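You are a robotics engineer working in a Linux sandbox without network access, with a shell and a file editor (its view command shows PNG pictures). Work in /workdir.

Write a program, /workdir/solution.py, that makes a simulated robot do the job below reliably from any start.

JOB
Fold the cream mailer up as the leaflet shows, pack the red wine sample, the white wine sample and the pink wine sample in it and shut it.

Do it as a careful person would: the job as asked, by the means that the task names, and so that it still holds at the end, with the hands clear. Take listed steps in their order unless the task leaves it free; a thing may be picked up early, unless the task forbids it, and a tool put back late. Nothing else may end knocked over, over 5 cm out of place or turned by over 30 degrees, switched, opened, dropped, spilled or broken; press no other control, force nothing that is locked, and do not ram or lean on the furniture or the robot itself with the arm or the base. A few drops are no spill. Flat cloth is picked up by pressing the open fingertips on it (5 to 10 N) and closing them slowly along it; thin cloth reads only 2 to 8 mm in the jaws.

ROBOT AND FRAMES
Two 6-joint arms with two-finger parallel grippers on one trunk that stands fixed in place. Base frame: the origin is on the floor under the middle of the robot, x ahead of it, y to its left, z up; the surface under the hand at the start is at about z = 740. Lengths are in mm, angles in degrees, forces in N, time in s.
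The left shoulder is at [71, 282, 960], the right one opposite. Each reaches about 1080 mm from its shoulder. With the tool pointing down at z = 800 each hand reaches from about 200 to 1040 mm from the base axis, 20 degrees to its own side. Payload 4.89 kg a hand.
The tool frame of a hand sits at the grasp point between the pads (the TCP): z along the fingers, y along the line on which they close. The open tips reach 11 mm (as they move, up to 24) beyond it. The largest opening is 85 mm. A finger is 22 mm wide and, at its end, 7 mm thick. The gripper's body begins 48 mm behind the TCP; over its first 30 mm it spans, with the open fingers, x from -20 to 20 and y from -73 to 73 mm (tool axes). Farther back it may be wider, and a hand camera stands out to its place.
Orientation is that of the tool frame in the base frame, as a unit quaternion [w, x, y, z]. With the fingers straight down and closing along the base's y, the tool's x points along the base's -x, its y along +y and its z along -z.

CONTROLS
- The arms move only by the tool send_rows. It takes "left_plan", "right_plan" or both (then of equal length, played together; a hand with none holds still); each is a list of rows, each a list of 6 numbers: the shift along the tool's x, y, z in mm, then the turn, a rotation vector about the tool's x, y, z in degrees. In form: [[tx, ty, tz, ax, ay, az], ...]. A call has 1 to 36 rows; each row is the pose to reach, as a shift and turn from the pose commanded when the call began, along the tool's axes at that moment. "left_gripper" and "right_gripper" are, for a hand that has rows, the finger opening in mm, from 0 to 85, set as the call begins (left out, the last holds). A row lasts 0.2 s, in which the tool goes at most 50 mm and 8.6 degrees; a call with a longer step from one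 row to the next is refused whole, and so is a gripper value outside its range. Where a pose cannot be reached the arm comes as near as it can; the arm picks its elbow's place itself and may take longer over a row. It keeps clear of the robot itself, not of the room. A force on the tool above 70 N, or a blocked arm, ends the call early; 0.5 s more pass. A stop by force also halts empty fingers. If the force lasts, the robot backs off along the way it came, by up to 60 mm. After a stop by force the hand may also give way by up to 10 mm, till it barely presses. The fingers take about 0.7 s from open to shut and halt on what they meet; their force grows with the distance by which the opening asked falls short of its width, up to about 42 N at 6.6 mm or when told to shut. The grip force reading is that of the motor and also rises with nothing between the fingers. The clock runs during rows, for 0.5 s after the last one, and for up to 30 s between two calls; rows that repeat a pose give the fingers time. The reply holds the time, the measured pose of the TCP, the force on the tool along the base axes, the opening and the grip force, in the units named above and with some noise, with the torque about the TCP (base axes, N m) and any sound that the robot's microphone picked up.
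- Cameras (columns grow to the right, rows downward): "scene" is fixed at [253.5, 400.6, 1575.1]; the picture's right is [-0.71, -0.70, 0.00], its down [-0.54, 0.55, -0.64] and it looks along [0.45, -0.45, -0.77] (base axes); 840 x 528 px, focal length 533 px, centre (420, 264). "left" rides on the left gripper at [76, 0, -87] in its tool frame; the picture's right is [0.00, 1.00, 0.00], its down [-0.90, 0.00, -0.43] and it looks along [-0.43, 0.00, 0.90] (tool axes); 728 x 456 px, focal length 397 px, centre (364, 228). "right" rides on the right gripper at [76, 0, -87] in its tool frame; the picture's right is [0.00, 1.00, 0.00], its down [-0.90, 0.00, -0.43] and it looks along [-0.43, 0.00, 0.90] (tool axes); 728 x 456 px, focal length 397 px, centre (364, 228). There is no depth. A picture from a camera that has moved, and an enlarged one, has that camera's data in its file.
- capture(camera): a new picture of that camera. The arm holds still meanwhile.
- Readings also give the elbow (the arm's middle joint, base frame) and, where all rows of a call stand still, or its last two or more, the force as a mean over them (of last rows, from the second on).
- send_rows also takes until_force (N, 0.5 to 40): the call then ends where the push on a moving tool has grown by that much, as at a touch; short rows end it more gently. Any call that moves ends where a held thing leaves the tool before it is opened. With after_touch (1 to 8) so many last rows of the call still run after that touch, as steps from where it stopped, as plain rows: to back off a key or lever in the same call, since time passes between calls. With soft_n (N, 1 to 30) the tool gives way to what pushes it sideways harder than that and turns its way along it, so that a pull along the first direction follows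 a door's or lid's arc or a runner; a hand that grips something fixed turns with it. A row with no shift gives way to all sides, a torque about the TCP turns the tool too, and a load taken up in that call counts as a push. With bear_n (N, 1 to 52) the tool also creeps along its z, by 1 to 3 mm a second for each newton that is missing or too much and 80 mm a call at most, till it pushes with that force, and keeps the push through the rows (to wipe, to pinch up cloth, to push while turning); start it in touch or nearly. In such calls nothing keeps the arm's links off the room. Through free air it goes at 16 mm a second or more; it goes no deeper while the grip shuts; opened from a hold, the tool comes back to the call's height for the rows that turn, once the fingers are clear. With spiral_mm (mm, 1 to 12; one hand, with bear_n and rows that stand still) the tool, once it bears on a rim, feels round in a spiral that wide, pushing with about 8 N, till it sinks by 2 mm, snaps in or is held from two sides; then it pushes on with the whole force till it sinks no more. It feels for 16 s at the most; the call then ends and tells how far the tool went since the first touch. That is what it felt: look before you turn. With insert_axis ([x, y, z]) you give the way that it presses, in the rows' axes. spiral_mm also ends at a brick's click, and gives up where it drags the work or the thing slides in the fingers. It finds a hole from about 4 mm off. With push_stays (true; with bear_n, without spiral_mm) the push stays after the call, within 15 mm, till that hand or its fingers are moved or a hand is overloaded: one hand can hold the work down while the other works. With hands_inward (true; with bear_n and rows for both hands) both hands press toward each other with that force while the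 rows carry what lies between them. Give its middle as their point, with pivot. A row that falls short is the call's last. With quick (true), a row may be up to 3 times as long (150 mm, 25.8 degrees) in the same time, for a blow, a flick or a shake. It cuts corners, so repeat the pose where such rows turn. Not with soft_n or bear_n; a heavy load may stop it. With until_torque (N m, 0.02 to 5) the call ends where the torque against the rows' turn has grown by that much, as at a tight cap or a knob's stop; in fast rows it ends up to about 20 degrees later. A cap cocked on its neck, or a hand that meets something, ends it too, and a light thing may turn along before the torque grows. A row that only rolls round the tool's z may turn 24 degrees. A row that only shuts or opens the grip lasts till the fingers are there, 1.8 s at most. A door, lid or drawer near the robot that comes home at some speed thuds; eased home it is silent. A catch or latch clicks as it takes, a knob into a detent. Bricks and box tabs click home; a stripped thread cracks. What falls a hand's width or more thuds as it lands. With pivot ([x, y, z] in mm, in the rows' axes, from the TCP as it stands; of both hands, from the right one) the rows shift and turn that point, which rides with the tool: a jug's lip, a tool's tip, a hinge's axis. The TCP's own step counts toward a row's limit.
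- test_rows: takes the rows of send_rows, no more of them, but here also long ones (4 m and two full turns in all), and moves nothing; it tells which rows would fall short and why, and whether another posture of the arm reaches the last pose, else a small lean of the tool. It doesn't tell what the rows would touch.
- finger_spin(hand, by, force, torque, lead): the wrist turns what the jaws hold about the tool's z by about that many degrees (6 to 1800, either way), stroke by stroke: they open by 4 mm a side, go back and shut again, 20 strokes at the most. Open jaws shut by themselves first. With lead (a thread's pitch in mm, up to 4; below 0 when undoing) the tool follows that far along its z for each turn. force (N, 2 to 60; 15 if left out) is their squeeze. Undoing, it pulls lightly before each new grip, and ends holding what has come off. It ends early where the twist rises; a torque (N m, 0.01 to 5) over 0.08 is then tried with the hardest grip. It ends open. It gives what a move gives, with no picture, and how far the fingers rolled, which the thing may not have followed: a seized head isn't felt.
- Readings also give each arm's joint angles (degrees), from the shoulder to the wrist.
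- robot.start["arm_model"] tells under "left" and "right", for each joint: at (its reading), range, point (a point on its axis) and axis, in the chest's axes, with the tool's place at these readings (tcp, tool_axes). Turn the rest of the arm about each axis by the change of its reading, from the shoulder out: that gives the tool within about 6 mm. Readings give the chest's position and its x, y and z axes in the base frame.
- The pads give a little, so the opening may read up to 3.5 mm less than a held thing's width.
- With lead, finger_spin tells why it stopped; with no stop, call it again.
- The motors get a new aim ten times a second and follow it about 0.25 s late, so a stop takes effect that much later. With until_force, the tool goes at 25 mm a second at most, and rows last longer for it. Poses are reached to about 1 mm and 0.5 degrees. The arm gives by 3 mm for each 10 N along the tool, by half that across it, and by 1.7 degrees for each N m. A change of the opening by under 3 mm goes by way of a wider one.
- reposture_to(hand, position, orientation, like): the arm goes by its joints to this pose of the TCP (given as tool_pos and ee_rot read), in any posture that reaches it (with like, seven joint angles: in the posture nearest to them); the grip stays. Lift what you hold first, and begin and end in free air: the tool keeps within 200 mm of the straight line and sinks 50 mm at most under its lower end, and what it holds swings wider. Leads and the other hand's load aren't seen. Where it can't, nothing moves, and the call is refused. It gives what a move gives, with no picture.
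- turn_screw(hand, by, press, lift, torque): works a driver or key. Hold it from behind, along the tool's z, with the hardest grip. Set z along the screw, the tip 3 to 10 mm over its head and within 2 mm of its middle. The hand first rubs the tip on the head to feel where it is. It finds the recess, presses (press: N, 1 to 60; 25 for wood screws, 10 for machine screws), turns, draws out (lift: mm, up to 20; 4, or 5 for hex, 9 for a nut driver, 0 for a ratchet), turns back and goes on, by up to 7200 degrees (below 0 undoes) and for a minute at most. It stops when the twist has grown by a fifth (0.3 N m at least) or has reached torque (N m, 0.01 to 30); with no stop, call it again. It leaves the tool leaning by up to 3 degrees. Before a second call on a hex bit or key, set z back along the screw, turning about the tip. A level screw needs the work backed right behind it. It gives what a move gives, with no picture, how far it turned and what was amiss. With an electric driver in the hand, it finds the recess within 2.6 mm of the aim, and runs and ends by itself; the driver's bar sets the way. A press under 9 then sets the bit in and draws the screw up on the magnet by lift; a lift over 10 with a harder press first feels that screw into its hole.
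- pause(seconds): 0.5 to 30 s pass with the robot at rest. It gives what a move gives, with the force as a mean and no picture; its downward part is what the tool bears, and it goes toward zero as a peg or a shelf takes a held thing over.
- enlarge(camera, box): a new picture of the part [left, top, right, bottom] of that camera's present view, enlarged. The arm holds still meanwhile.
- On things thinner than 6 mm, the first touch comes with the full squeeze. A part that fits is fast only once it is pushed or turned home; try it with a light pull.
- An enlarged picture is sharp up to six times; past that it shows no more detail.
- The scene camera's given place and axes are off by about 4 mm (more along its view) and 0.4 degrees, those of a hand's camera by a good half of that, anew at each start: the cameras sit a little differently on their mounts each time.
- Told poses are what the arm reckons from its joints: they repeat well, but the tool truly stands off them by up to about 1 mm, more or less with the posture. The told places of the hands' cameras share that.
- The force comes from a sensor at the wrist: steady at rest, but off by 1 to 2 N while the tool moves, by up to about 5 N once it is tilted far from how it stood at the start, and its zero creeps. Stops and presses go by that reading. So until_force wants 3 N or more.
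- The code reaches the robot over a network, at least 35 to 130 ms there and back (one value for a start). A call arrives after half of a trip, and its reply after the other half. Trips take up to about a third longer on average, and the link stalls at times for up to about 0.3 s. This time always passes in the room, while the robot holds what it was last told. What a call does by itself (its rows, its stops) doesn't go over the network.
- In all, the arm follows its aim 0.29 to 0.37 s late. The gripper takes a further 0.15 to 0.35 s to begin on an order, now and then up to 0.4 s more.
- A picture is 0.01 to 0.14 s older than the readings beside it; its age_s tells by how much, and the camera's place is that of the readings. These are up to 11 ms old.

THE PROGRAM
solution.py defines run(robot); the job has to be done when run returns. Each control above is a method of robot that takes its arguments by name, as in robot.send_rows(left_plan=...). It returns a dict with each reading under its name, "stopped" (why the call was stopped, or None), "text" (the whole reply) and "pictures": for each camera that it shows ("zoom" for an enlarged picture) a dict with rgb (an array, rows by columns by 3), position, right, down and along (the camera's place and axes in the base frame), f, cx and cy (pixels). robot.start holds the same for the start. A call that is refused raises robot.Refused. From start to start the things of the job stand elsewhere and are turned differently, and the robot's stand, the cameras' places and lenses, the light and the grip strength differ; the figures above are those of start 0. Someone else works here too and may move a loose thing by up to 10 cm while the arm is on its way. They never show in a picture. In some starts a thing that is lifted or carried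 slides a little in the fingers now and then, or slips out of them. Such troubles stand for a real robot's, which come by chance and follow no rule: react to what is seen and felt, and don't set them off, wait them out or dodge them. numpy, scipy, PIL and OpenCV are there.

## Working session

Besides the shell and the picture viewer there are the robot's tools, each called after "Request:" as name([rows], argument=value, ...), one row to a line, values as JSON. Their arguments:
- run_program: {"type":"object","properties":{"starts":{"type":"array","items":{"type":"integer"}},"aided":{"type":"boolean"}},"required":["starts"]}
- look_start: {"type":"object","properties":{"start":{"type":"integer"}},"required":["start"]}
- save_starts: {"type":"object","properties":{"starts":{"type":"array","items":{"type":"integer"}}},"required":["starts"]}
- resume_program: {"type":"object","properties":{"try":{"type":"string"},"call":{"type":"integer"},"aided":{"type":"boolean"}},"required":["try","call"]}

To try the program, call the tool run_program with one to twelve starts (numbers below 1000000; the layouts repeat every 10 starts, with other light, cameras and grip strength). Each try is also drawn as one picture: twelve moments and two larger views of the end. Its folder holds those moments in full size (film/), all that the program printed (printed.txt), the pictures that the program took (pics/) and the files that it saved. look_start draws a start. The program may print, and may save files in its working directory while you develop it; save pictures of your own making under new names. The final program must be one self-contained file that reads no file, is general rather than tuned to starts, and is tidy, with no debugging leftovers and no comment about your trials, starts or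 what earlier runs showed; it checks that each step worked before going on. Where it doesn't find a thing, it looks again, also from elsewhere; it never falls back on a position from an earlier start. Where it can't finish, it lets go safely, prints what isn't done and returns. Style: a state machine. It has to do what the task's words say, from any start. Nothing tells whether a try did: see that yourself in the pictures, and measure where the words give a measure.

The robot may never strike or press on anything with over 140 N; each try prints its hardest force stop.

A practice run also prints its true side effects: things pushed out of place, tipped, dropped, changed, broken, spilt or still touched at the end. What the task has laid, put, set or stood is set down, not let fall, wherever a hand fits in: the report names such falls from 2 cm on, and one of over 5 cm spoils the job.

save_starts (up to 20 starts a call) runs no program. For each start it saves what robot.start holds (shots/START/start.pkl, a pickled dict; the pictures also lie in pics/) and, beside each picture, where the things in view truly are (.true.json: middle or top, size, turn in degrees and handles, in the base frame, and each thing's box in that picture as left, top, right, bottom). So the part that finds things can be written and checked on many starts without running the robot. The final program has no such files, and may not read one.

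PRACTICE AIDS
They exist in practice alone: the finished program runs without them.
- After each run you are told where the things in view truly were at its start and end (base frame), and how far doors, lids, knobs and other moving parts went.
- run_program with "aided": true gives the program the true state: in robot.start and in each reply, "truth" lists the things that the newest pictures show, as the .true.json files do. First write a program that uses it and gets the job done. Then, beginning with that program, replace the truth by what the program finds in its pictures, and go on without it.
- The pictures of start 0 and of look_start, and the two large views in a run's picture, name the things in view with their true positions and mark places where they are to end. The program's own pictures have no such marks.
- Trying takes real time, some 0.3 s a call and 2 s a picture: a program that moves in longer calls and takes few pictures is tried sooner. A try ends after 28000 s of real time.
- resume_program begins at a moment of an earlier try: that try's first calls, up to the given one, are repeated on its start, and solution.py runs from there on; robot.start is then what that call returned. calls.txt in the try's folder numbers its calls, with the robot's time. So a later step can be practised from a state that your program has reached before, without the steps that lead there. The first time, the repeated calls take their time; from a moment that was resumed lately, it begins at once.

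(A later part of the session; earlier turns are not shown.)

```bash
cd /workdir/dev; cat bench.py job.py dbg.py
```

```text
# ---------------------------------------------------------------- the work place

# Parts that don't stand out against the table, and the angles at which they are looked for.
SCANNED = {'front wall': range(0, 80, 3), 'ear': range(0, 100, 3), 'wing': (0, 4, 8, *range(78, 100, 2)), 'lid': range(0, 104, 2)}


def tilted(elevation, heading):
    """A way of pointing: `elevation` below level, `heading` from +v toward -u."""
    return vec(-sind(heading) * cosd(elevation), cosd(heading) * cosd(elevation), -sind(elevation))


class Bench:
    """The arms, and what is known of the table. Places on the mailer are (u, v, height) from the middle of its floor."""

    def __init__(self, robot):
        self.arms = Arms(robot)
        self.mounts = {side: np.eye(4) for side in NAME}
        self.mailer = self.edge = self.room = None
        self.bottles, self.expected = {}, {}
        self.views = []

    @property
    def box(self):
        return self.mailer.place

    def at(self, side, point, z, x, gap=0, corner=(0, 0)):
        """The tool pose that puts the fingertips at a point of the box; written for the right hand."""
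        mirror = vec(side, 1, 1)
        rotation = axes(mirror * z, mirror * x)
        tip = vec(corner[0], side * corner[1], tip_length(gap))
        return self.box @ pose(mirror * point - rotation @ tip, rotation)

    def touch(self, side, point, way, z, x):
        """The pose in which the shut fingers' leading corner is at `point` when they push along `way`."""
        along = axes(z, x).T @ unit(way)
        return self.at(side, point, z, x, 0, np.clip(3 * along[:2], -1, 1) * (11, 7))

    def squared(self, x):
        return pose((x, self.box[1, 3], TABLE), turn(Z, -90))

    def clear_of(self, side, *where):
        """Like `at`, but as if the mailer lay square and near, however it is turned."""
        return self.squared(min(self.box[0, 3], 770)) @ inv(self.box) @ self.at(side, *where)

    def watching(self, side, shift=0):
        return self.clear_of(side, vec(190 + shift, -30 - shift, 310 + shift), tilted(72, 66), tilted(0, 246))

    def view(self, side):
        a = self.arms
        picture = a.robot.capture(camera=NAME[side])['pictures'][NAME[side]]
        view = View(side, picture, a.measured(side), a.gap(side))
        view.camera = view.told @ self.mounts[side]
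        return view

    def overview(self, shift=0):
        """Pictures of the whole table, with the hands turned this way and that."""
        views = []
        for x, y, elevation, roll in ((680, 360, 78, 30), (680, 200, 66, -30), (750, 200, 90, -60)):
            facing = axes(tilted(elevation, -90), -X)
            self.arms.play({side: [pose((x - shift, -side * (y + shift), TABLE + 360), turn(Z, side * roll) @ facing)]
                            for side in NAME}, {side: 0 for side in NAME}, rest=1)
            views += [self.view(side) for side in NAME]
        return views

    def locate(self, views, expected):
        """The mailer as the views show it: its creases may be as expected, as they were, or between."""
        before = self.mailer.angles
        guesses = [self.mailer.changed(angles={name: share * angle + (1 - share) * before.get(name, 0)
                                               for name, angle in expected.items()}) for share in (1, 0.5, 0)[:1 + 2 * bool(expected)]]
        guesses.append(search(guesses[0], views, 120, 12, range(-30, 31, 5)))
        free = [name for name, angle in guesses[0].angles.items() if angle > 10 and name.endswith('wall')]
        found = max((fit(guess, views, free) for guess in guesses), key=lambda found: support(found, views))
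        for name in expected:
            for part, angles in SCANNED.items():
                if name.endswith(part):
                    found = scan(found, views, name, angles)
        return found

    def observe(self, sides=(LEFT, RIGHT)):
        """Takes these hands up to look at the mailer; failing that, from farther off."""
        for shift in (0, 50):
            self.arms.play({side: [self.watching(side, shift)] for side in sides}, {side: 0 for side in sides}, rest=1)
            self.views = [self.view(side) for side in sides]
            found = self.locate(self.views, self.expected)
            if support(found, self.views) >= 20:
                self.mailer, self.expected = found, {}
                return
        raise Setback('the mailer is not to be seen')

    def fold(self, expected, action, *arguments):
        """Does what should leave the creases at these angles, and looks at what came of it."""
        self.expected = expected
        action(*arguments)
        self.observe()

    def confirm(self, *sides):
        """A last look from where the hands are, just before they touch the mailer."""
        require(support(self.mailer, [self.view(side) for side in sides], 3.5, 2) >= 0, 'the mailer has been moved')

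    def angle(self, name, side=None):
        return self.mailer.angles.get(f'{NAME[side]} {name}' if side else name, 0)

    def withdraw(self):
        """Sets down what is carried, lets go of the card and takes both hands up."""
        a = self.arms
        if a.carrying and a.gap(a.carrying) > 30:
            side, a.carrying = a.carrying, None
            a.move(side, [a.shifted(side, (TABLE + 12 - a.aim[side][2, 3]) * Z)], until_force=6)
            a.move(side, [a.aim[side]], grip=56, rest=3)
        a.carrying = None
        for side in list(a.pressing):
            a.unpress(side)
        for side in NAME:
            if a.aim[side][2, 3] < TABLE + 290:
                if 1.5 < a.gap(side) < 30:
                    a.move(side, [a.aim[side]], grip=34, rest=3)
                a.move(side, [a.aim[side] @ pose((0, 0, -80))], speed=25, strict=False)
                x, _, z = a.aim[side][:3, 3]
                a.move(side, [a.shifted(side, (np.clip(x, 520, 820) - x, 0, max(0, TABLE + 300 - z)))], speed=25, strict=False)


# ---------------------------------------------------------------- the state machine

class Job(Placing, Folding, Packing, Shutting):
    """Each state does one step, checks it and names the next state. After a setback the same state is tried again."""

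    def __init__(self, robot):
        super().__init__(robot)
        self.visits = Counter()
        self.lane = None
        self.berths = []

    def survey(self):
        views = self.overview(25 * ((self.visits['survey'] - 1) % 3))
        blank = search(Thing(MAILER, pose((800, 0, TABLE))), views[:2], 300, 20, range(0, 360, 6))
        blank = fit(search(blank, views, 24, 8, range(-6, 7, 3)), views, mounts=self.mounts)
        require(support(blank, views) > 100 and min(support(blank, [view]) for view in views) > -5, 'the flat mailer is not to be seen')
        self.mailer, self.edge = blank, table_edge(views, 0)
        chart = Chart(views)
        self.room = chart.points, chart.share('green', 64) > 0.97
        self.bottles.update(find_bottles(views, self.edge))
        return 'make_room'

    def goal(self, inward=OVERHANG):
        return pose((self.edge + inward, self.lane, TABLE), turn(Z, -90))

    def find_missing(self, wines):
        """Looks over the table for bottles whose place isn't known; failing that, from elsewhere."""
        for shift in (0, 40, -30):
            if set(wines) <= set(self.bottles):
                return
            self.bottles.update(find_bottles(self.overview(shift), self.edge))
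        require(set(wines) <= set(self.bottles), 'a wine sample is not to be seen')

    def make_room(self):
        """Chooses the lane in which the box is folded, and takes out of the way what lies there."""
        def in_lane(lane):
            return [wine for wine, bottle in self.bottles.items() if self.off_lane(bottle.rim(), lane).min() < 0]

        def cost(lane):
            return sum(1 if self.free_spot(wine, lane, self.mailer.rim()) is not None else 9 for wine in in_lane(lane))
        self.find_missing(WINES)
        if self.lane is None:
            self.lane = min(range(-60, 61, 10), key=lambda lane: (cost(lane), abs(lane - self.box[1, 3] / 4)))
        swept = self.swept(self.goal())
        for wine, bottle in list(self.bottles.items()):
            if wine in in_lane(self.lane) or KDTree(swept[:, :2]).query(bottle.rim()[:, :2])[0].min() < 12:
                self.move_aside(wine, self.lane, swept)
        return 'place_blank'

    def place_blank(self):
        goal = self.goal()
        for _ in range(9):
            self.observe()
            shift, turned = apart(self.box, goal)
            if shift < 20 and turned < 1.5 and self.overhangs():
                return 'raise_back_wall'
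            if self.can_pull(goal):
                self.pull_blank(goal)
            elif turned > 12:
                self.turn_blank((-90 - heading_of(self.box) + 180) % 360 - 180)
            else:
                self.shove(self.squared(max(self.box[0, 3] + 8, goal[0, 3] + 15)))
        raise Setback("the blank does not come to the table's edge")

    def keep_overhang(self):
        if not self.overhangs():
            self.shove(self.squared(self.edge + OVERHANG))
            self.observe()
            require(self.overhangs(), "the mailer does not come back to the table's edge")

    def raise_back_wall(self):
        if self.angle('back wall') < 50:
            self.keep_overhang()
            if self.angle('back wall') < 15:
                self.loosen_back()
            self.fold({'back wall': 65}, self.back_wall)
        require(self.angle('back wall') > 50, 'the back wall does not stand')
        return 'raise_front_wall'

    def raise_front_wall(self):
        if self.angle('front wall') < 50:
            self.keep_overhang()
            self.fold({'front wall': 69}, self.front_wall)
        require(self.angle('front wall') > 50, 'the front wall does not stand')
        return 'fold_ears'

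    def fold_ears(self):
        for side in NAME:
            folded = lambda: min(self.angle('front ear', side), self.angle('back ear', side)) > 60
            if not folded():
                self.keep_overhang()
                self.fold(sided(side, {'front ear': 82, 'back ear': 82}), self.ears, side)
            require(folded(), f'a {NAME[side]} ear is not folded in')
        self.keep_overhang()
        return 'raise_outer_walls'

    def raise_outer_walls(self):
        for side in (RIGHT, LEFT):
            if self.angle('outer wall', side) < 35:
                self.fold(sided(side, {'outer wall': 45}), self.outer_wall, side)
            require(self.angle('outer wall', side) > 35, f'the {NAME[side]} outer wall does not stand')
        return 'roll_inner_walls'

    def roll_inner_walls(self):
        """One hand rolls a wall while the other holds the box: first by the far ears, then by the wall that is made."""
        a = self.arms
        unmade = lambda: [side for side in NAME if self.angle('outer wall', side) < 75]
        for side in set(NAME) - set(unmade()):
            self.grasp_wall(side)
        if len(unmade()) == 2:
            self.stand_walls(RIGHT)
            self.roll_wall(LEFT)
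            self.lock_wall(LEFT)
            a.move(RIGHT, [a.shifted(RIGHT, 80 * Z), self.at(RIGHT, vec(190, -10, 190), -Z, X - Y)])
        for side in unmade():
            self.observe(sides=[side])
            self.roll_wall(side)
            self.lock_wall(side)
        self.carry_box(self.goal(np.clip(730 - self.edge, 60, 85)))
        return 'seat_tabs'

    def seat_tabs(self):
        self.seat_walls()
        self.observe()
        require(min(self.angle('outer wall', side) for side in NAME) > 84, 'a side wall has come undone')
        return 'fetch_bottle'

    def next_berth(self):
        """To which side of the box the next bottle goes: the first away from where the second comes in, the last in the middle."""
        if self.berths:
            return -sum(self.berths)
        return -self.hand_for(WINES[1]) if WINES[1] in self.bottles else RIGHT

    def fetch_bottle(self):
        wine = WINES[len(self.berths)]
        if wine in bottles_in(self.mailer, self.views):
            return 'stow_bottle'
        if wine not in self.bottles:
            self.find_missing([wine])
            self.observe()
        side, bottle, shift = self.hand_for(wine), self.bottles[wine].place, self.crowding(wine)
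        if shift is not None:
            self.arms.move(side, [self.beside(side, 300)])
            self.drag(side, self.bottles.pop(wine).place, shift)
            self.arms.move(side, [self.beside(side, 300)])
        elif self.choose_grasp(side, bottle, UPRIGHT_GRASPS):
            self.lay(side, *self.pick(side, wine, UPRIGHT_GRASPS), self.next_berth())
        else:
            self.move_aside(wine, self.box[1, 3], self.mailer.rim())
        self.observe()
        return 'fetch_bottle'

    def stow_bottle(self):
        """Sees that the bottle leaves room for the next ones, the wings and the flap, and pushes it there if not."""
        seen = bottles_in(self.mailer, self.views).get(WINES[len(self.berths)])
        if not seen:
            return 'fetch_bottle'
        lying = inv(self.box) @ seen.place
        u, v, skew = *lying[:2, 3], (heading_of(lying) + 90) % 180 - 90
        way = -sum(self.berths) if self.berths else int(np.copysign(1, u))
        side = RIGHT if u < 0 else LEFT
        if v < -4 or abs(skew) > 25 or way * u < 15 * abs(way):
            self.enter_box(side)
            self.drag(side, seen.place, self.box[:3, :3] @ vec(40 * way - u, 4 - v, 0), np.clip(-skew, -35, 35))
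        elif way and (abs(u) < BERTH - 8 or abs(skew) > 12):
            self.enter_box(side)
            self.nudge(side, seen.place, way)
        else:
            self.berths.append(way)
            return 'fetch_bottle' if len(self.berths) < len(WINES) else 'fold_wings'
        self.leave_box(side)
        self.observe()
        return 'stow_bottle'

    def fold_wings(self):
        for side in NAME:
            if self.angle('wing', side) < 75:
                self.fold(sided(side, {'wing': 87}), self.wing, side)
            require(self.angle('wing', side) > 75, f'the {NAME[side]} wing is not folded in')
        return 'fold_tuck_flap'

    def fold_tuck_flap(self):
        if self.angle('tuck flap') < 20:
            self.fold({'tuck flap': FLAP_AT_REST}, self.crease_flap)
        require(self.angle('tuck flap') > 20, 'the tuck flap is not folded')
        return 'shut_lid'

    def shut_lid(self):
        if self.opening() > ENTERED:
            self.mailer = self.mailer.changed(angles={'tuck flap': FLAP_AT_REST})
        if self.opening() > 3:
            self.fold({'lid': 180 - self.angle('back wall'), 'tuck flap': 88}, self.close_lid)
        require(self.opening() <= 3, 'the lid does not stay shut')
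        return None

    def run(self, state='survey'):
        recover = False
        while state:
            self.visits[state] += 1
            if self.visits[state] > (20 if 'bottle' in state else 6):
                return self.give_up(state)
            try:
                if recover:
                    self.withdraw()
                    if state != 'survey':
                        self.observe()
                state, recover = getattr(self, state)(), False
            except (Setback, self.arms.robot.Refused) as setback:
                print(f'{state}: {setback}')
                recover = True
        print('The mailer is folded, packed and shut.')

    def give_up(self, state):
        print(f"Not done: {state.replace('_', ' ')}, and the steps after it.")
        try:
            self.withdraw()
        except (Setback, self.arms.robot.Refused) as setback:
            print(f'The hands are not clear: {setback}')


def run(robot):
    Job(robot).run()


# ================================================================ DEBUG WRAPPER
import time, pickle, base64, zlib, traceback
np.set_printoptions(precision=1, suppress=True, linewidth=250)
RESUME = None
STOP_AT = None
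MAX_SETBACKS = 6
PEEK = True
def short(n):
    if n in ('cream mailer', 'floor'): return 'base'
    n = n.replace('cream mailer ', '').replace('lid wing', 'wing')
    return 'lid' if n == 'lid' else n.split()[0] if n.endswith('sample') else ''.join(w[0] for w in n.split())
class Spy:
    def __init__(s, robot):
        s.r, s.n, s.start, s.Refused = robot, 0, robot.start, robot.Refused
        s.truth, s.job, s.t0, s.t = {}, None, time.time(), 0
        s.out = open('trace.txt', 'w'); s.take(robot.start)
    def take(s, r):
        s.truth.update({short(t['name']): t for t in r.get('truth') or []})
        s.t = r.get('time_s', s.t)
    def say(s, *a):
        print(f'#{s.n}', *a, file=s.out, flush=True)
        if a[0].startswith('!!'): print(f'#{s.n} t={s.t:.0f}', *a)
    def __getattr__(s, name):
        f = getattr(s.r, name)
        def call(**k):
            s.n += 1
            r = f(**k); s.take(r)
            if name == 'send_rows':
                Bi = inv(s.job.box) if s.job.mailer else np.eye(4)
                who = [fr.name for fr in traceback.extract_stack() if fr.name not in ('call', 'send', 'play', 'move')][-1]
                o = f"#{s.n} t={s.t:.0f} {who}"
                for h in NAME.values():
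                    w, x, y, z = r[h + '_ee_rot']; g = r[h + '_finger_gap']
                    P = pose(r[h + '_tool_pos'], Rotation.from_quat([x, y, z, w]).as_matrix())
                    o += f" | {h[0]}{'*' if h + '_plan' in k else ''}{apply(Bi @ P, [0, 0, tip_length(min(g, 85))])} F{Bi[:3, :3] @ r[h + '_force']} g{g}"
                extra = [l[:150] for l in r['text'].split('\n') if not l.startswith(('time_s', 'left_', 'right_', 'chest', 'left joints allow', 'right joints allow'))]
                print(o, extra or '', file=s.out, flush=True)
                if who == 'lock_wall' and PEEK and min(r['left_finger_gap'] if 'left_plan' in k else r['right_finger_gap'], 85) < 13:
                    s.n += 1; s.take(s.r.capture(camera='scene')); s.say('  peek', *[f"{n}={s.truth[n]['now']}" for n in ('lwt', 'liw', 'rwt', 'riw') if n in s.truth])
            return r
        return call
class Quit(BaseException): pass
class Dbg(Job):
    def __init__(s, robot):
        s.spy = Spy(robot); super().__init__(s.spy); s.spy.job = s; s.log = []; s.states = {}; s.shots = []; s.count = 0
    def view(s, side):
        v = super().view(side); v.n = s.spy.n
        s.shots.append(dict(n=v.n, side=side, tool=s.arms.measured(side), gap=s.arms.gap(side), mount=s.mounts[side], truth=dict(s.spy.truth),
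                            who=traceback.extract_stack()[-2].name, mailer=s.mailer and (s.mailer.place, s.mailer.angles)))
        return v
    def versus(s, tag):
        T = s.spy.truth; b = T.get('base')
        o = f"{tag} box {s.box[:2, 3]} {heading_of(s.box):.1f}"
        if b: o += f" err {s.box[:2, 3] - b['centre'][:2]} {(heading_of(s.box) - b['yaw'] + 180) % 360 - 180:.1f}"
        A = {short(n): a for n, a in s.mailer.angles.items()}
        for n in sorted(set(A) | {n for n, t in T.items() if abs(t.get('now', 0)) > 3}):
            o += f" {n}={A.get(n, 0):.0f}" + (f"/{T[n]['now']:.0f}" if n in T else '')
        s.spy.say(o)
    def bottles_versus(s):
        for n, b in s.bottles.items():
            t = s.spy.truth.get(n)
            s.spy.say(' ', n, b.place[:2, 3], round(heading_of(b.place)), t and ('err', b.place[:2, 3] - t['centre'][:2], round((heading_of(b.place) - t['yaw'] + 180) % 360 - 180)))
    def locate(s, views, expected):
        t0 = time.time(); found = super().locate(views, expected)
        s.log.append(dict(views=[v.n for v in views], expected=expected, before=(s.mailer.place, s.mailer.angles), found=(found.place, found.angles), truth=dict(s.spy.truth)))
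        s.note = f's{support(found, views)} {time.time() - t0:.1f}s'
        return found
    def observe(s, *a, **k):
        super().observe(*a, **k); s.versus('observe ' + s.note); s.save()
    def save(s):
        pickle.dump(dict(log=s.log, shots=s.shots, states=s.states, edge=s.edge), open('log.pkl', 'wb'))
    def snapshot(s, name):
        thing = lambda t: t and (t.place, t.angles)
        keep = {k: v for k, v in s.__dict__.items() if k not in ('arms', 'spy', 'log', 'states', 'shots', 'views', 'mailer', 'bottles', 'room', 'note')}
        s.states[s.spy.n] = dict(state=name, keep=keep, mailer=thing(s.mailer), bottles={n: thing(b) for n, b in s.bottles.items()},
                                 room=s.room and np.packbits(s.room[1]), aim=dict(s.arms.aim), truth=dict(s.spy.truth))
        s.states[s.spy.n] = pickle.loads(pickle.dumps(s.states[s.spy.n])); s.save()
    def restore(s, n, blob):
        d = pickle.loads(zlib.decompress(base64.b64decode(blob))); s.__dict__.update(d['keep']); s.spy.n = n; s.spy.truth = {**d['truth'], **s.spy.truth}
        s.mailer = d['mailer'] and Thing(MAILER, *d['mailer']); s.bottles = {n: Thing(BOTTLE, *b) for n, b in d['bottles'].items()}
        P = Chart([]).points; s.room = P, np.unpackbits(d['room'])[:P[..., 0].size].reshape(P.shape[:2]).astype(bool)
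        s.arms.aim = d['aim']; s.visits = Counter(); s.count = 0; s.views = [s.view(h) for h in NAME]
        return d['state']
def logged(name):
    plain = getattr(Job, name)
    def state(s):
        if name == STOP_AT: raise Quit
        s.spy.say(f'== {name} ({time.time() - s.spy.t0:.0f} s real)'); s.snapshot(name)
        try:
            out = plain(s)
        except (Setback, s.spy.Refused) as e:
            s.spy.say('!! SETBACK', e, [f.name for f in traceback.extract_tb(e.__traceback__)][2:-1]); s.count += 1
            s.spy.capture(camera='scene')
            s.save()
            if s.count > MAX_SETBACKS: raise Quit
            raise
        if name in ('survey', 'make_room'): s.versus(f'{name} edge {s.edge} lane {s.lane}'); s.bottles_versus()
        if name == 'stow_bottle': s.spy.say('  seen', [(w, (inv(s.box) @ b.place)[:2, 3], round(heading_of(inv(s.box) @ b.place))) for w, b in bottles_in(s.mailer, s.views).items()])
        if name == 'stow_bottle': s.spy.say('  truth', [(n, apply(inv(s.box), t['centre']), round(t['yaw'] - heading_of(s.box))) for n, t in s.spy.truth.items() if n in ('red', 'white', 'pink') and n not in s.bottles])
        return out
    setattr(Dbg, name, state)
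for _n in 'survey make_room place_blank raise_back_wall raise_front_wall fold_ears raise_outer_walls roll_inner_walls fetch_bottle stow_bottle fold_wings shut_lid fold_tuck_flap seat_tabs'.split():
    if hasattr(Job, _n): logged(_n)
def run(robot):
    job = Dbg(robot)
    try:
        job.run(job.restore(*RESUME)) if RESUME else job.run()
    except Quit:
        pass
    finally:
        job.save()
```

```bash
cd /workdir/dev; cat pk.py lid.py
```

```text
# ---------------------------------------------------------------- the bottles

WINES = ('red', 'white', 'pink')
BERTH = 62.0                                        # how far from the middle the two outer bottles lie in the box
BODY = -9.0                                         # middle of a bottle's body, from the middle of its length
UPRIGHT_GRASPS = ((12, 0), (16, 0), (21, 0))        # (lean, skew); these fit into the box
FAR_GRASPS = [(lean, skew) for lean in (15, 25, 35, 45) for skew in (0, 15, -15, 30, -30)]


def grasp(bottle, end, lean, skew=0, height=0):
    """The tool pose on a lying bottle; the camera is toward this end, and the hand leans that way."""
    z = vec(0, -end * sind(lean), -cosd(lean))
    return bottle @ pose((0, BODY, 0), turn(Z, skew)) @ pose((height + 3 + 11 * sind(lean)) * Z - tip_length(46) * z, axes(z, end * Y))


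class Packing(Bench):
    def hand_for(self, wine):
        return LEFT if self.bottles[wine].place[1, 3] > self.box[1, 3] else RIGHT

    def choose_grasp(self, side, bottle, grasps):
        """The first of these grasps that the hand reaches with its camera toward the robot, or None."""
        homeward = unit(vec(60, -side * 420, TABLE) - bottle[:3, 3]) @ bottle[:3, 1]
        ends = [end for end in sorted((1, -1), key=lambda end: -end * homeward) if end * homeward > -0.3]
        for lean, skew in grasps:
            for end in ends:
                if self.arms.reaches(side, [grasp(bottle, end, lean, skew, height) for height in (100, -5)]):
                    return end, lean, skew

    def pick(self, side, wine, grasps):
        """Takes the bottle up, after a look from above and another from close by; gives the grasp."""
        a = self.arms
        for _ in range(3):
            bottle = self.bottles[wine].place
            hold = self.choose_grasp(side, bottle, grasps)
            require(hold, f'the {wine} wine is out of reach')
            over = lambda height: grasp(bottle, *hold, height)
            if a.aim[side][2, 3] > TABLE + 200:
                a.move(side, [self.beside(side, 300)])
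            for height in (100, 28):
                a.move(side, [over(height)], grip=85 if hold[2] else 66, rest=1)
                seen = find_bottles([self.view(side)], self.edge).get(wine)
                if not seen:
                    del self.bottles[wine]
                    raise Setback(f'the {wine} wine is not where it was')
                self.bottles[wine] = seen
                shift, turned = apart(seen.place, bottle)
                if shift > 15 or turned > 10:
                    a.move(side, [over(100)])
                    break
                bottle = seen.place
            else:
                a.move(side, [over(22)])
                require(not a.move(side, [over(0)], until_force=8), f'the fingers met something beside the {wine} wine')
                a.move(side, [over(0)], grip=0)
                require(41 < a.gap(side) < 50, f'the {wine} wine is not in the fingers')
                a.carrying = side
                del self.bottles[wine]
                a.move(side, [over(22)], speed=12)
                return hold[:2]
        raise Setback(f'the {wine} wine keeps moving')

    def release(self, side, low):
        a = self.arms
        a.move(side, [low], speed=4, rest=1)
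        a.carrying = None
        a.move(side, [low], grip=50, rest=3)

    def beside(self, side, height):
        return self.clear_of(side, vec(300, 0, height), tilted(78, 0), -Y)

    def off_lane(self, points, lane):
        """How far these points lie outside the lane, where card and hands come low while the box is folded."""
        u, v = lane - points[..., 1], points[..., 0] - self.edge - OVERHANG
        return abs(u) - np.where(u > 0, np.interp(v, (260, 400), (343, 200)), np.interp(v, (60, 100, 190, 300), (330, 305, 305, 200)))

    def free_spot(self, wine, lane, taken):
        """The nearest place on the bottle's side of the lane where it lies free and is easy to reach, or None."""
        points, clear = self.room
        middle = self.bottles[wine].place[:3, 3]
        side = LEFT if middle[1] > lane else RIGHT
        spots = points[clear & (self.off_lane(points - 48 * X, lane) > 35) & (side * (lane - points[..., 1]) > 0)
                       & (np.hypot(points[..., 0] - 60, points[..., 1] + side * 420) < 870) & (points[..., 0] > self.edge + 80)]
        for obstacle, room in [(taken, 70)] + [(bottle.rim(), 85) for other, bottle in self.bottles.items() if other != wine]:
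            spots = spots[KDTree(obstacle[:, :2]).query(spots[:, :2])[0] > room]
        return min(spots, key=lambda spot: np.linalg.norm(spot - middle), default=None)

    def move_aside(self, wine, lane, taken):
        """Carries a bottle low over the table to a free place beside the lane."""
        a, side = self.arms, LEFT if self.bottles[wine].place[1, 3] > lane else RIGHT
        spot = self.free_spot(wine, lane, taken)
        require(spot is not None, f'there is no free place for the {wine} wine')
        end, lean = self.pick(side, wine, FAR_GRASPS)
        lying = pose(spot, turn(Z, 90 * end))
        a.move(side, [grasp(lying, end, lean, 0, 22), grasp(lying, end, lean, 0, 10)], speed=30)
        self.release(side, grasp(lying, end, lean, 0, -0.5))
        self.bottles[wine] = Thing(BOTTLE, lying)
        a.move(side, [a.shifted(side, 120 * Z), self.beside(side, 300)])

    def slid(self, side, bottle):
        """How far the carried bottle is from where it should be, along its length."""
        views = [self.view(side)]
        seen = fit(search(Thing(BOTTLE, bottle), views, 20, 4, [0]), views)
        return (inv(bottle) @ seen.place)[1, 3] if support(seen, views) >= 10 else 0

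    def lay(self, side, end, lean, way):
        """Takes the carried bottle round the lid and over a side wall, lays it down and pushes it this way to its berth."""
        a = self.arms
        lying = lambda u, height: self.box @ pose((u, 4, 3 + height), turn(Z, 90 + 90 * end))
        there = apply(inv(self.box), a.aim[side][:3, 3])
        wide = pose(self.box[:3, 0] * side * max(0, 260 - side * there[0])) @ a.aim[side]
        a.move(side, [wide, grasp(lying(side * 240, 22), end, lean)], speed=35, rest=1)
        slid = self.slid(side, lying(side * 240, 22))
        self.confirm(-side)
        over = lambda u, height: grasp(lying(u, height) @ pose((0, -slid, 0)), end, lean)
        a.move(side, [over(side * 185, 82), over(26 * way, 82), over(26 * way, 26)], speed=35)
        require(not a.move(side, [over(26 * way, 5)], until_force=8), 'something lies in the berth')
        self.release(side, over(26 * way, -0.5))
        a.move(side, [over(26 * way, 26)], speed=12)
        if way:
            self.nudge(side, lying(26 * way, 0), way)
        self.leave_box(side)

    def in_box(self, side, u, v, height):
        return self.at(side, vec(side * u, v, height), tilted(78, 0), -Y)

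    def enter_box(self, side):
        self.arms.move(side, [self.in_box(side, side * 150, -5, 200), self.in_box(side, 0, -5, 100)], grip=0, rest=1)
        self.confirm(-side)

    def leave_box(self, side):
        self.arms.move(side, [self.in_box(side, 0, -5, 100), self.in_box(side, side * 150, -5, 200)])

    def nudge(self, side, bottle, way):
        """Lowers the shut fingers beside a bottle in the box and pushes it this way to its berth."""
        a = self.arms
        u, v, _ = apply(inv(self.box) @ bottle, (0, BODY, 0))
        a.move(side, [self.in_box(side, u - way * 42, v, 30)], grip=0, speed=25, rest=2)
        require(not a.move(side, [self.in_box(side, u - way * 42, v, 8)], until_force=8), 'the fingers came down on a bottle')
        a.move(side, [self.in_box(side, way * (BERTH - 35), v, 8)], speed=8, rest=1)
        a.move(side, [self.in_box(side, way * (BERTH - 44), v, 8), self.in_box(side, way * (BERTH - 44), v, 40)], speed=15)

    def drag(self, side, bottle, shift, degrees=0):
        """Bears on a bottle with the shut fingers, leaning away from the nearest side wall, and slides it."""
        a = self.arms
        start = apply(bottle, (0, BODY, 17))
        u = apply(inv(self.box), start)[0]
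        z = self.box[:3, 0] * np.interp(u, (-130, -100, -60, 60, 100, 130), (0.3, 0, -0.3, 0.3, 0, -0.3)) - Z
        def finger(share, height):
            rotation = turn(Z, (share - 0.5) * degrees) @ axes(z, -self.box[:3, 1])
            return pose(start + share * shift + height * Z - tip_length(0) * rotation[:, 2], rotation)
        a.move(side, [finger(0, 90), finger(0, 26)], grip=0)
        require(a.move(side, [finger(0, -6)], until_force=4), 'the bottle was not felt under the fingers')
        level = (apply(a.measured(side), tip_length(0) * Z) - start)[2] - 2.5
        a.move(side, [finger(0, level)] * 2 + [finger(1, level)], speed=6, rest=1)
        a.move(side, [finger(1, 90)], speed=25)

    def crowding(self, wine):
        """The shift that makes room for the fingers beside a bottle on the table; None if there is room."""
        bottle = self.bottles[wine].place
        near = [self.mailer.rim()] + [other.rim() for name, other in self.bottles.items() if name != wine]
        across, along, height = apply(inv(bottle), np.vstack(near)).T
        close = (abs(along - BODY) < 40) & (abs(across) < np.interp(height, (20, 65), (46, 80))) & (6 < height) & (height < 100)
        if close.any():
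            return bottle[:3, 0] * -60 * np.sign(across[close].sum())


# ---------------------------------------------------------------- the lid

LID = 113.3
HOLD, STRADDLE = 30, 32                             # the fingers lead the lid this far from the flap's crease, and this far apart
TUCKED = 124                                        # the flap is bent this far on its way into the box
FLAP_AT_REST = 46                                   # and springs back to this when it is free
ENTERED = 20                                        # with the lid no farther open, the flap is behind the front wall


class Shutting(Bench):
    def opening(self):
        """How far the lid stands open."""
        return 180 - self.angle('back wall') - self.angle('lid')

    def on_lid(self, opening, along, inward, u=0.0):
        """A point that rides with the lid, when that stands open by this angle."""
        lean = self.angle('back wall')
        return vec(u, HALF_WIDTH + WALL * cosd(lean) - along * cosd(opening) - inward * sind(opening),
                   SKIN + WALL * sind(lean) + along * sind(opening) - inward * cosd(opening))

    def on_flap(self, opening, fold, along, outward, u=0.0):
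        return self.on_lid(opening, LID + along * cosd(fold) + outward * sind(fold), along * sind(fold) - outward * cosd(fold), u)

    def on_flap_edge(self, side, along, gap=3, fold=0):
        """The fingers astride the tuck flap, their tips this far from its crease."""
        point = lambda *where: self.on_flap(self.opening(), fold, *where)
        return self.at(side, point(along, 0, 10 + along / 2), (point(0, 0) - point(1, 0)) * cosd(30) - X * sind(30), X, gap)

    def off_lid(self, side, fold=0):
        """The way from over the tuck flap out to the side."""
        clear = self.on_flap_edge(side, 90, 45, fold)
        return [clear, pose(self.box[:3, 0] * side * 100 + 30 * Z) @ clear]

    def hold_lid(self, side):
        a = self.arms
        a.move(side, self.off_lid(side)[::-1], grip=45)
        self.confirm(-side)
        a.move(side, [self.on_flap_edge(side, 20)])
        a.move(side, [a.aim[side]], grip=0)
        require(1 < a.gap(side) < 6, 'the tuck flap is not in the fingers')

    def wing(self, side):
        """Bends a wing so far that it springs back square to the lid, which the other hand holds."""
        a = self.arms

        def push(angle, radius=43, along=68):
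            out, inward = swing(angle, radius) - (0, SKIN)
            heading = 90 + np.interp(angle, (0, 60, 150), (12, 0, -18))
            return self.touch(side, self.on_lid(self.opening(), along, inward, 92 + out), vec(-sind(angle), -cosd(angle), 0),
                              tilted(35, heading), -Y)
        self.hold_lid(-side)
        a.move(side, [push(-20, 150, 120), push(-20, 100), push(-20)], grip=0)
        a.move(side, [push(t) for t in [*range(0, 161, 10), 168]], speed=12, rest=1)
        a.move(side, [push(t) for t in (150, 125, 100, 75)] + [push(70, 90), self.at(side, vec(250, -20, 200), tilted(50, 90), -Y)], speed=25)
        a.move(-side, [a.aim[-side]], grip=45, rest=2)
        a.move(-side, self.off_lid(-side))

    def backstop(self, room=1.0, u=25, height=48):
        """The right fingertips behind the back wall."""
        return self.touch(RIGHT, vec(u, HALF_WIDTH + 2 + 48 * cosd(self.angle('back wall')) + room, height), -Y, tilted(30, 115), -Y)

    def back_box(self):
        self.arms.move(RIGHT, [self.backstop(25, 190, 90), self.backstop(14)], grip=0)
        self.arms.move(RIGHT, [self.backstop()], speed=6)

    def crease_flap(self):
        """Bends the tuck flap forward, while the other hand keeps the box from sliding back."""
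        a = self.arms
        hold = lambda fold: self.on_flap_edge(LEFT, 20, 3, fold)
        self.hold_lid(LEFT)
        self.back_box()
        a.move(LEFT, [hold(t) for t in np.linspace(5, self.opening(), 18)], speed=20, rest=1)
        a.move(LEFT, [hold(t) for t in (82, 70, 58, 48)], speed=20)
        a.move(LEFT, [a.aim[LEFT]], grip=35, rest=2)
        a.play({LEFT: self.off_lid(LEFT, 48), RIGHT: [self.backstop(14), self.backstop(25, 190, 90)]})

    def astride(self, opening, fold, room=0):
        """The left hand over the lid's corner: one fingertip on the outside of the flap, the other behind the lid."""
        z = tilted(min(opening + 90 - fold / 2, np.interp(opening, (80, 96), (95, 75))), 0)
        return self.at(LEFT, self.on_flap(opening, fold, HOLD, SKIN + room), z, X, STRADDLE, (0, STRADDLE / 2))

    def on_top(self, opening, elevation):
        """The left hand with its farther fingertip on the lid."""
        point = self.on_lid(opening, LID - HOLD, -SKIN)
        return self.at(LEFT, point, tilted(elevation, 0), X, STRADDLE, (0, -STRADDLE / 2 - 7 * (elevation > 90 + opening)))

    def close_lid(self):
        """Bends the flap in, leads the lid down till the flap is behind the front wall, and presses it home."""
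        a = self.arms
        opening, fold = self.opening(), FLAP_AT_REST
        start = self.astride(opening, fold, 14) if opening > ENTERED else self.on_top(ENTERED, 95)
        a.move(LEFT, [pose(50 * Z) @ start], grip=STRADDLE)
        self.confirm(RIGHT)
        self.back_box()
        a.move(LEFT, [start])
        if opening > ENTERED:
            lower = max(opening - 25, 40)
            a.move(LEFT, [self.astride(opening + (lower - opening) * share, fold + (TUCKED - fold) * share)
                          for share in np.linspace(0.04, 1, 6)], speed=12)
            a.move(LEFT, [self.astride(t, TUCKED) for t in np.linspace(lower, ENTERED, 10)[1:]], speed=8)
            a.move(LEFT, [self.on_top(ENTERED, elevation) for elevation in (65, 80, 95)], speed=8)
        a.move(LEFT, [self.on_top(t, 100) for t in (14, 10, 6, 2, -2)], speed=4, rest=3)
        a.move(LEFT, [a.shifted(LEFT, 12 * Z)], speed=4)
        a.play({LEFT: [a.shifted(LEFT, 60 * Z), a.shifted(LEFT, 120 * Z)], RIGHT: [self.backstop(14), self.backstop(25, 190, 90)]})
```

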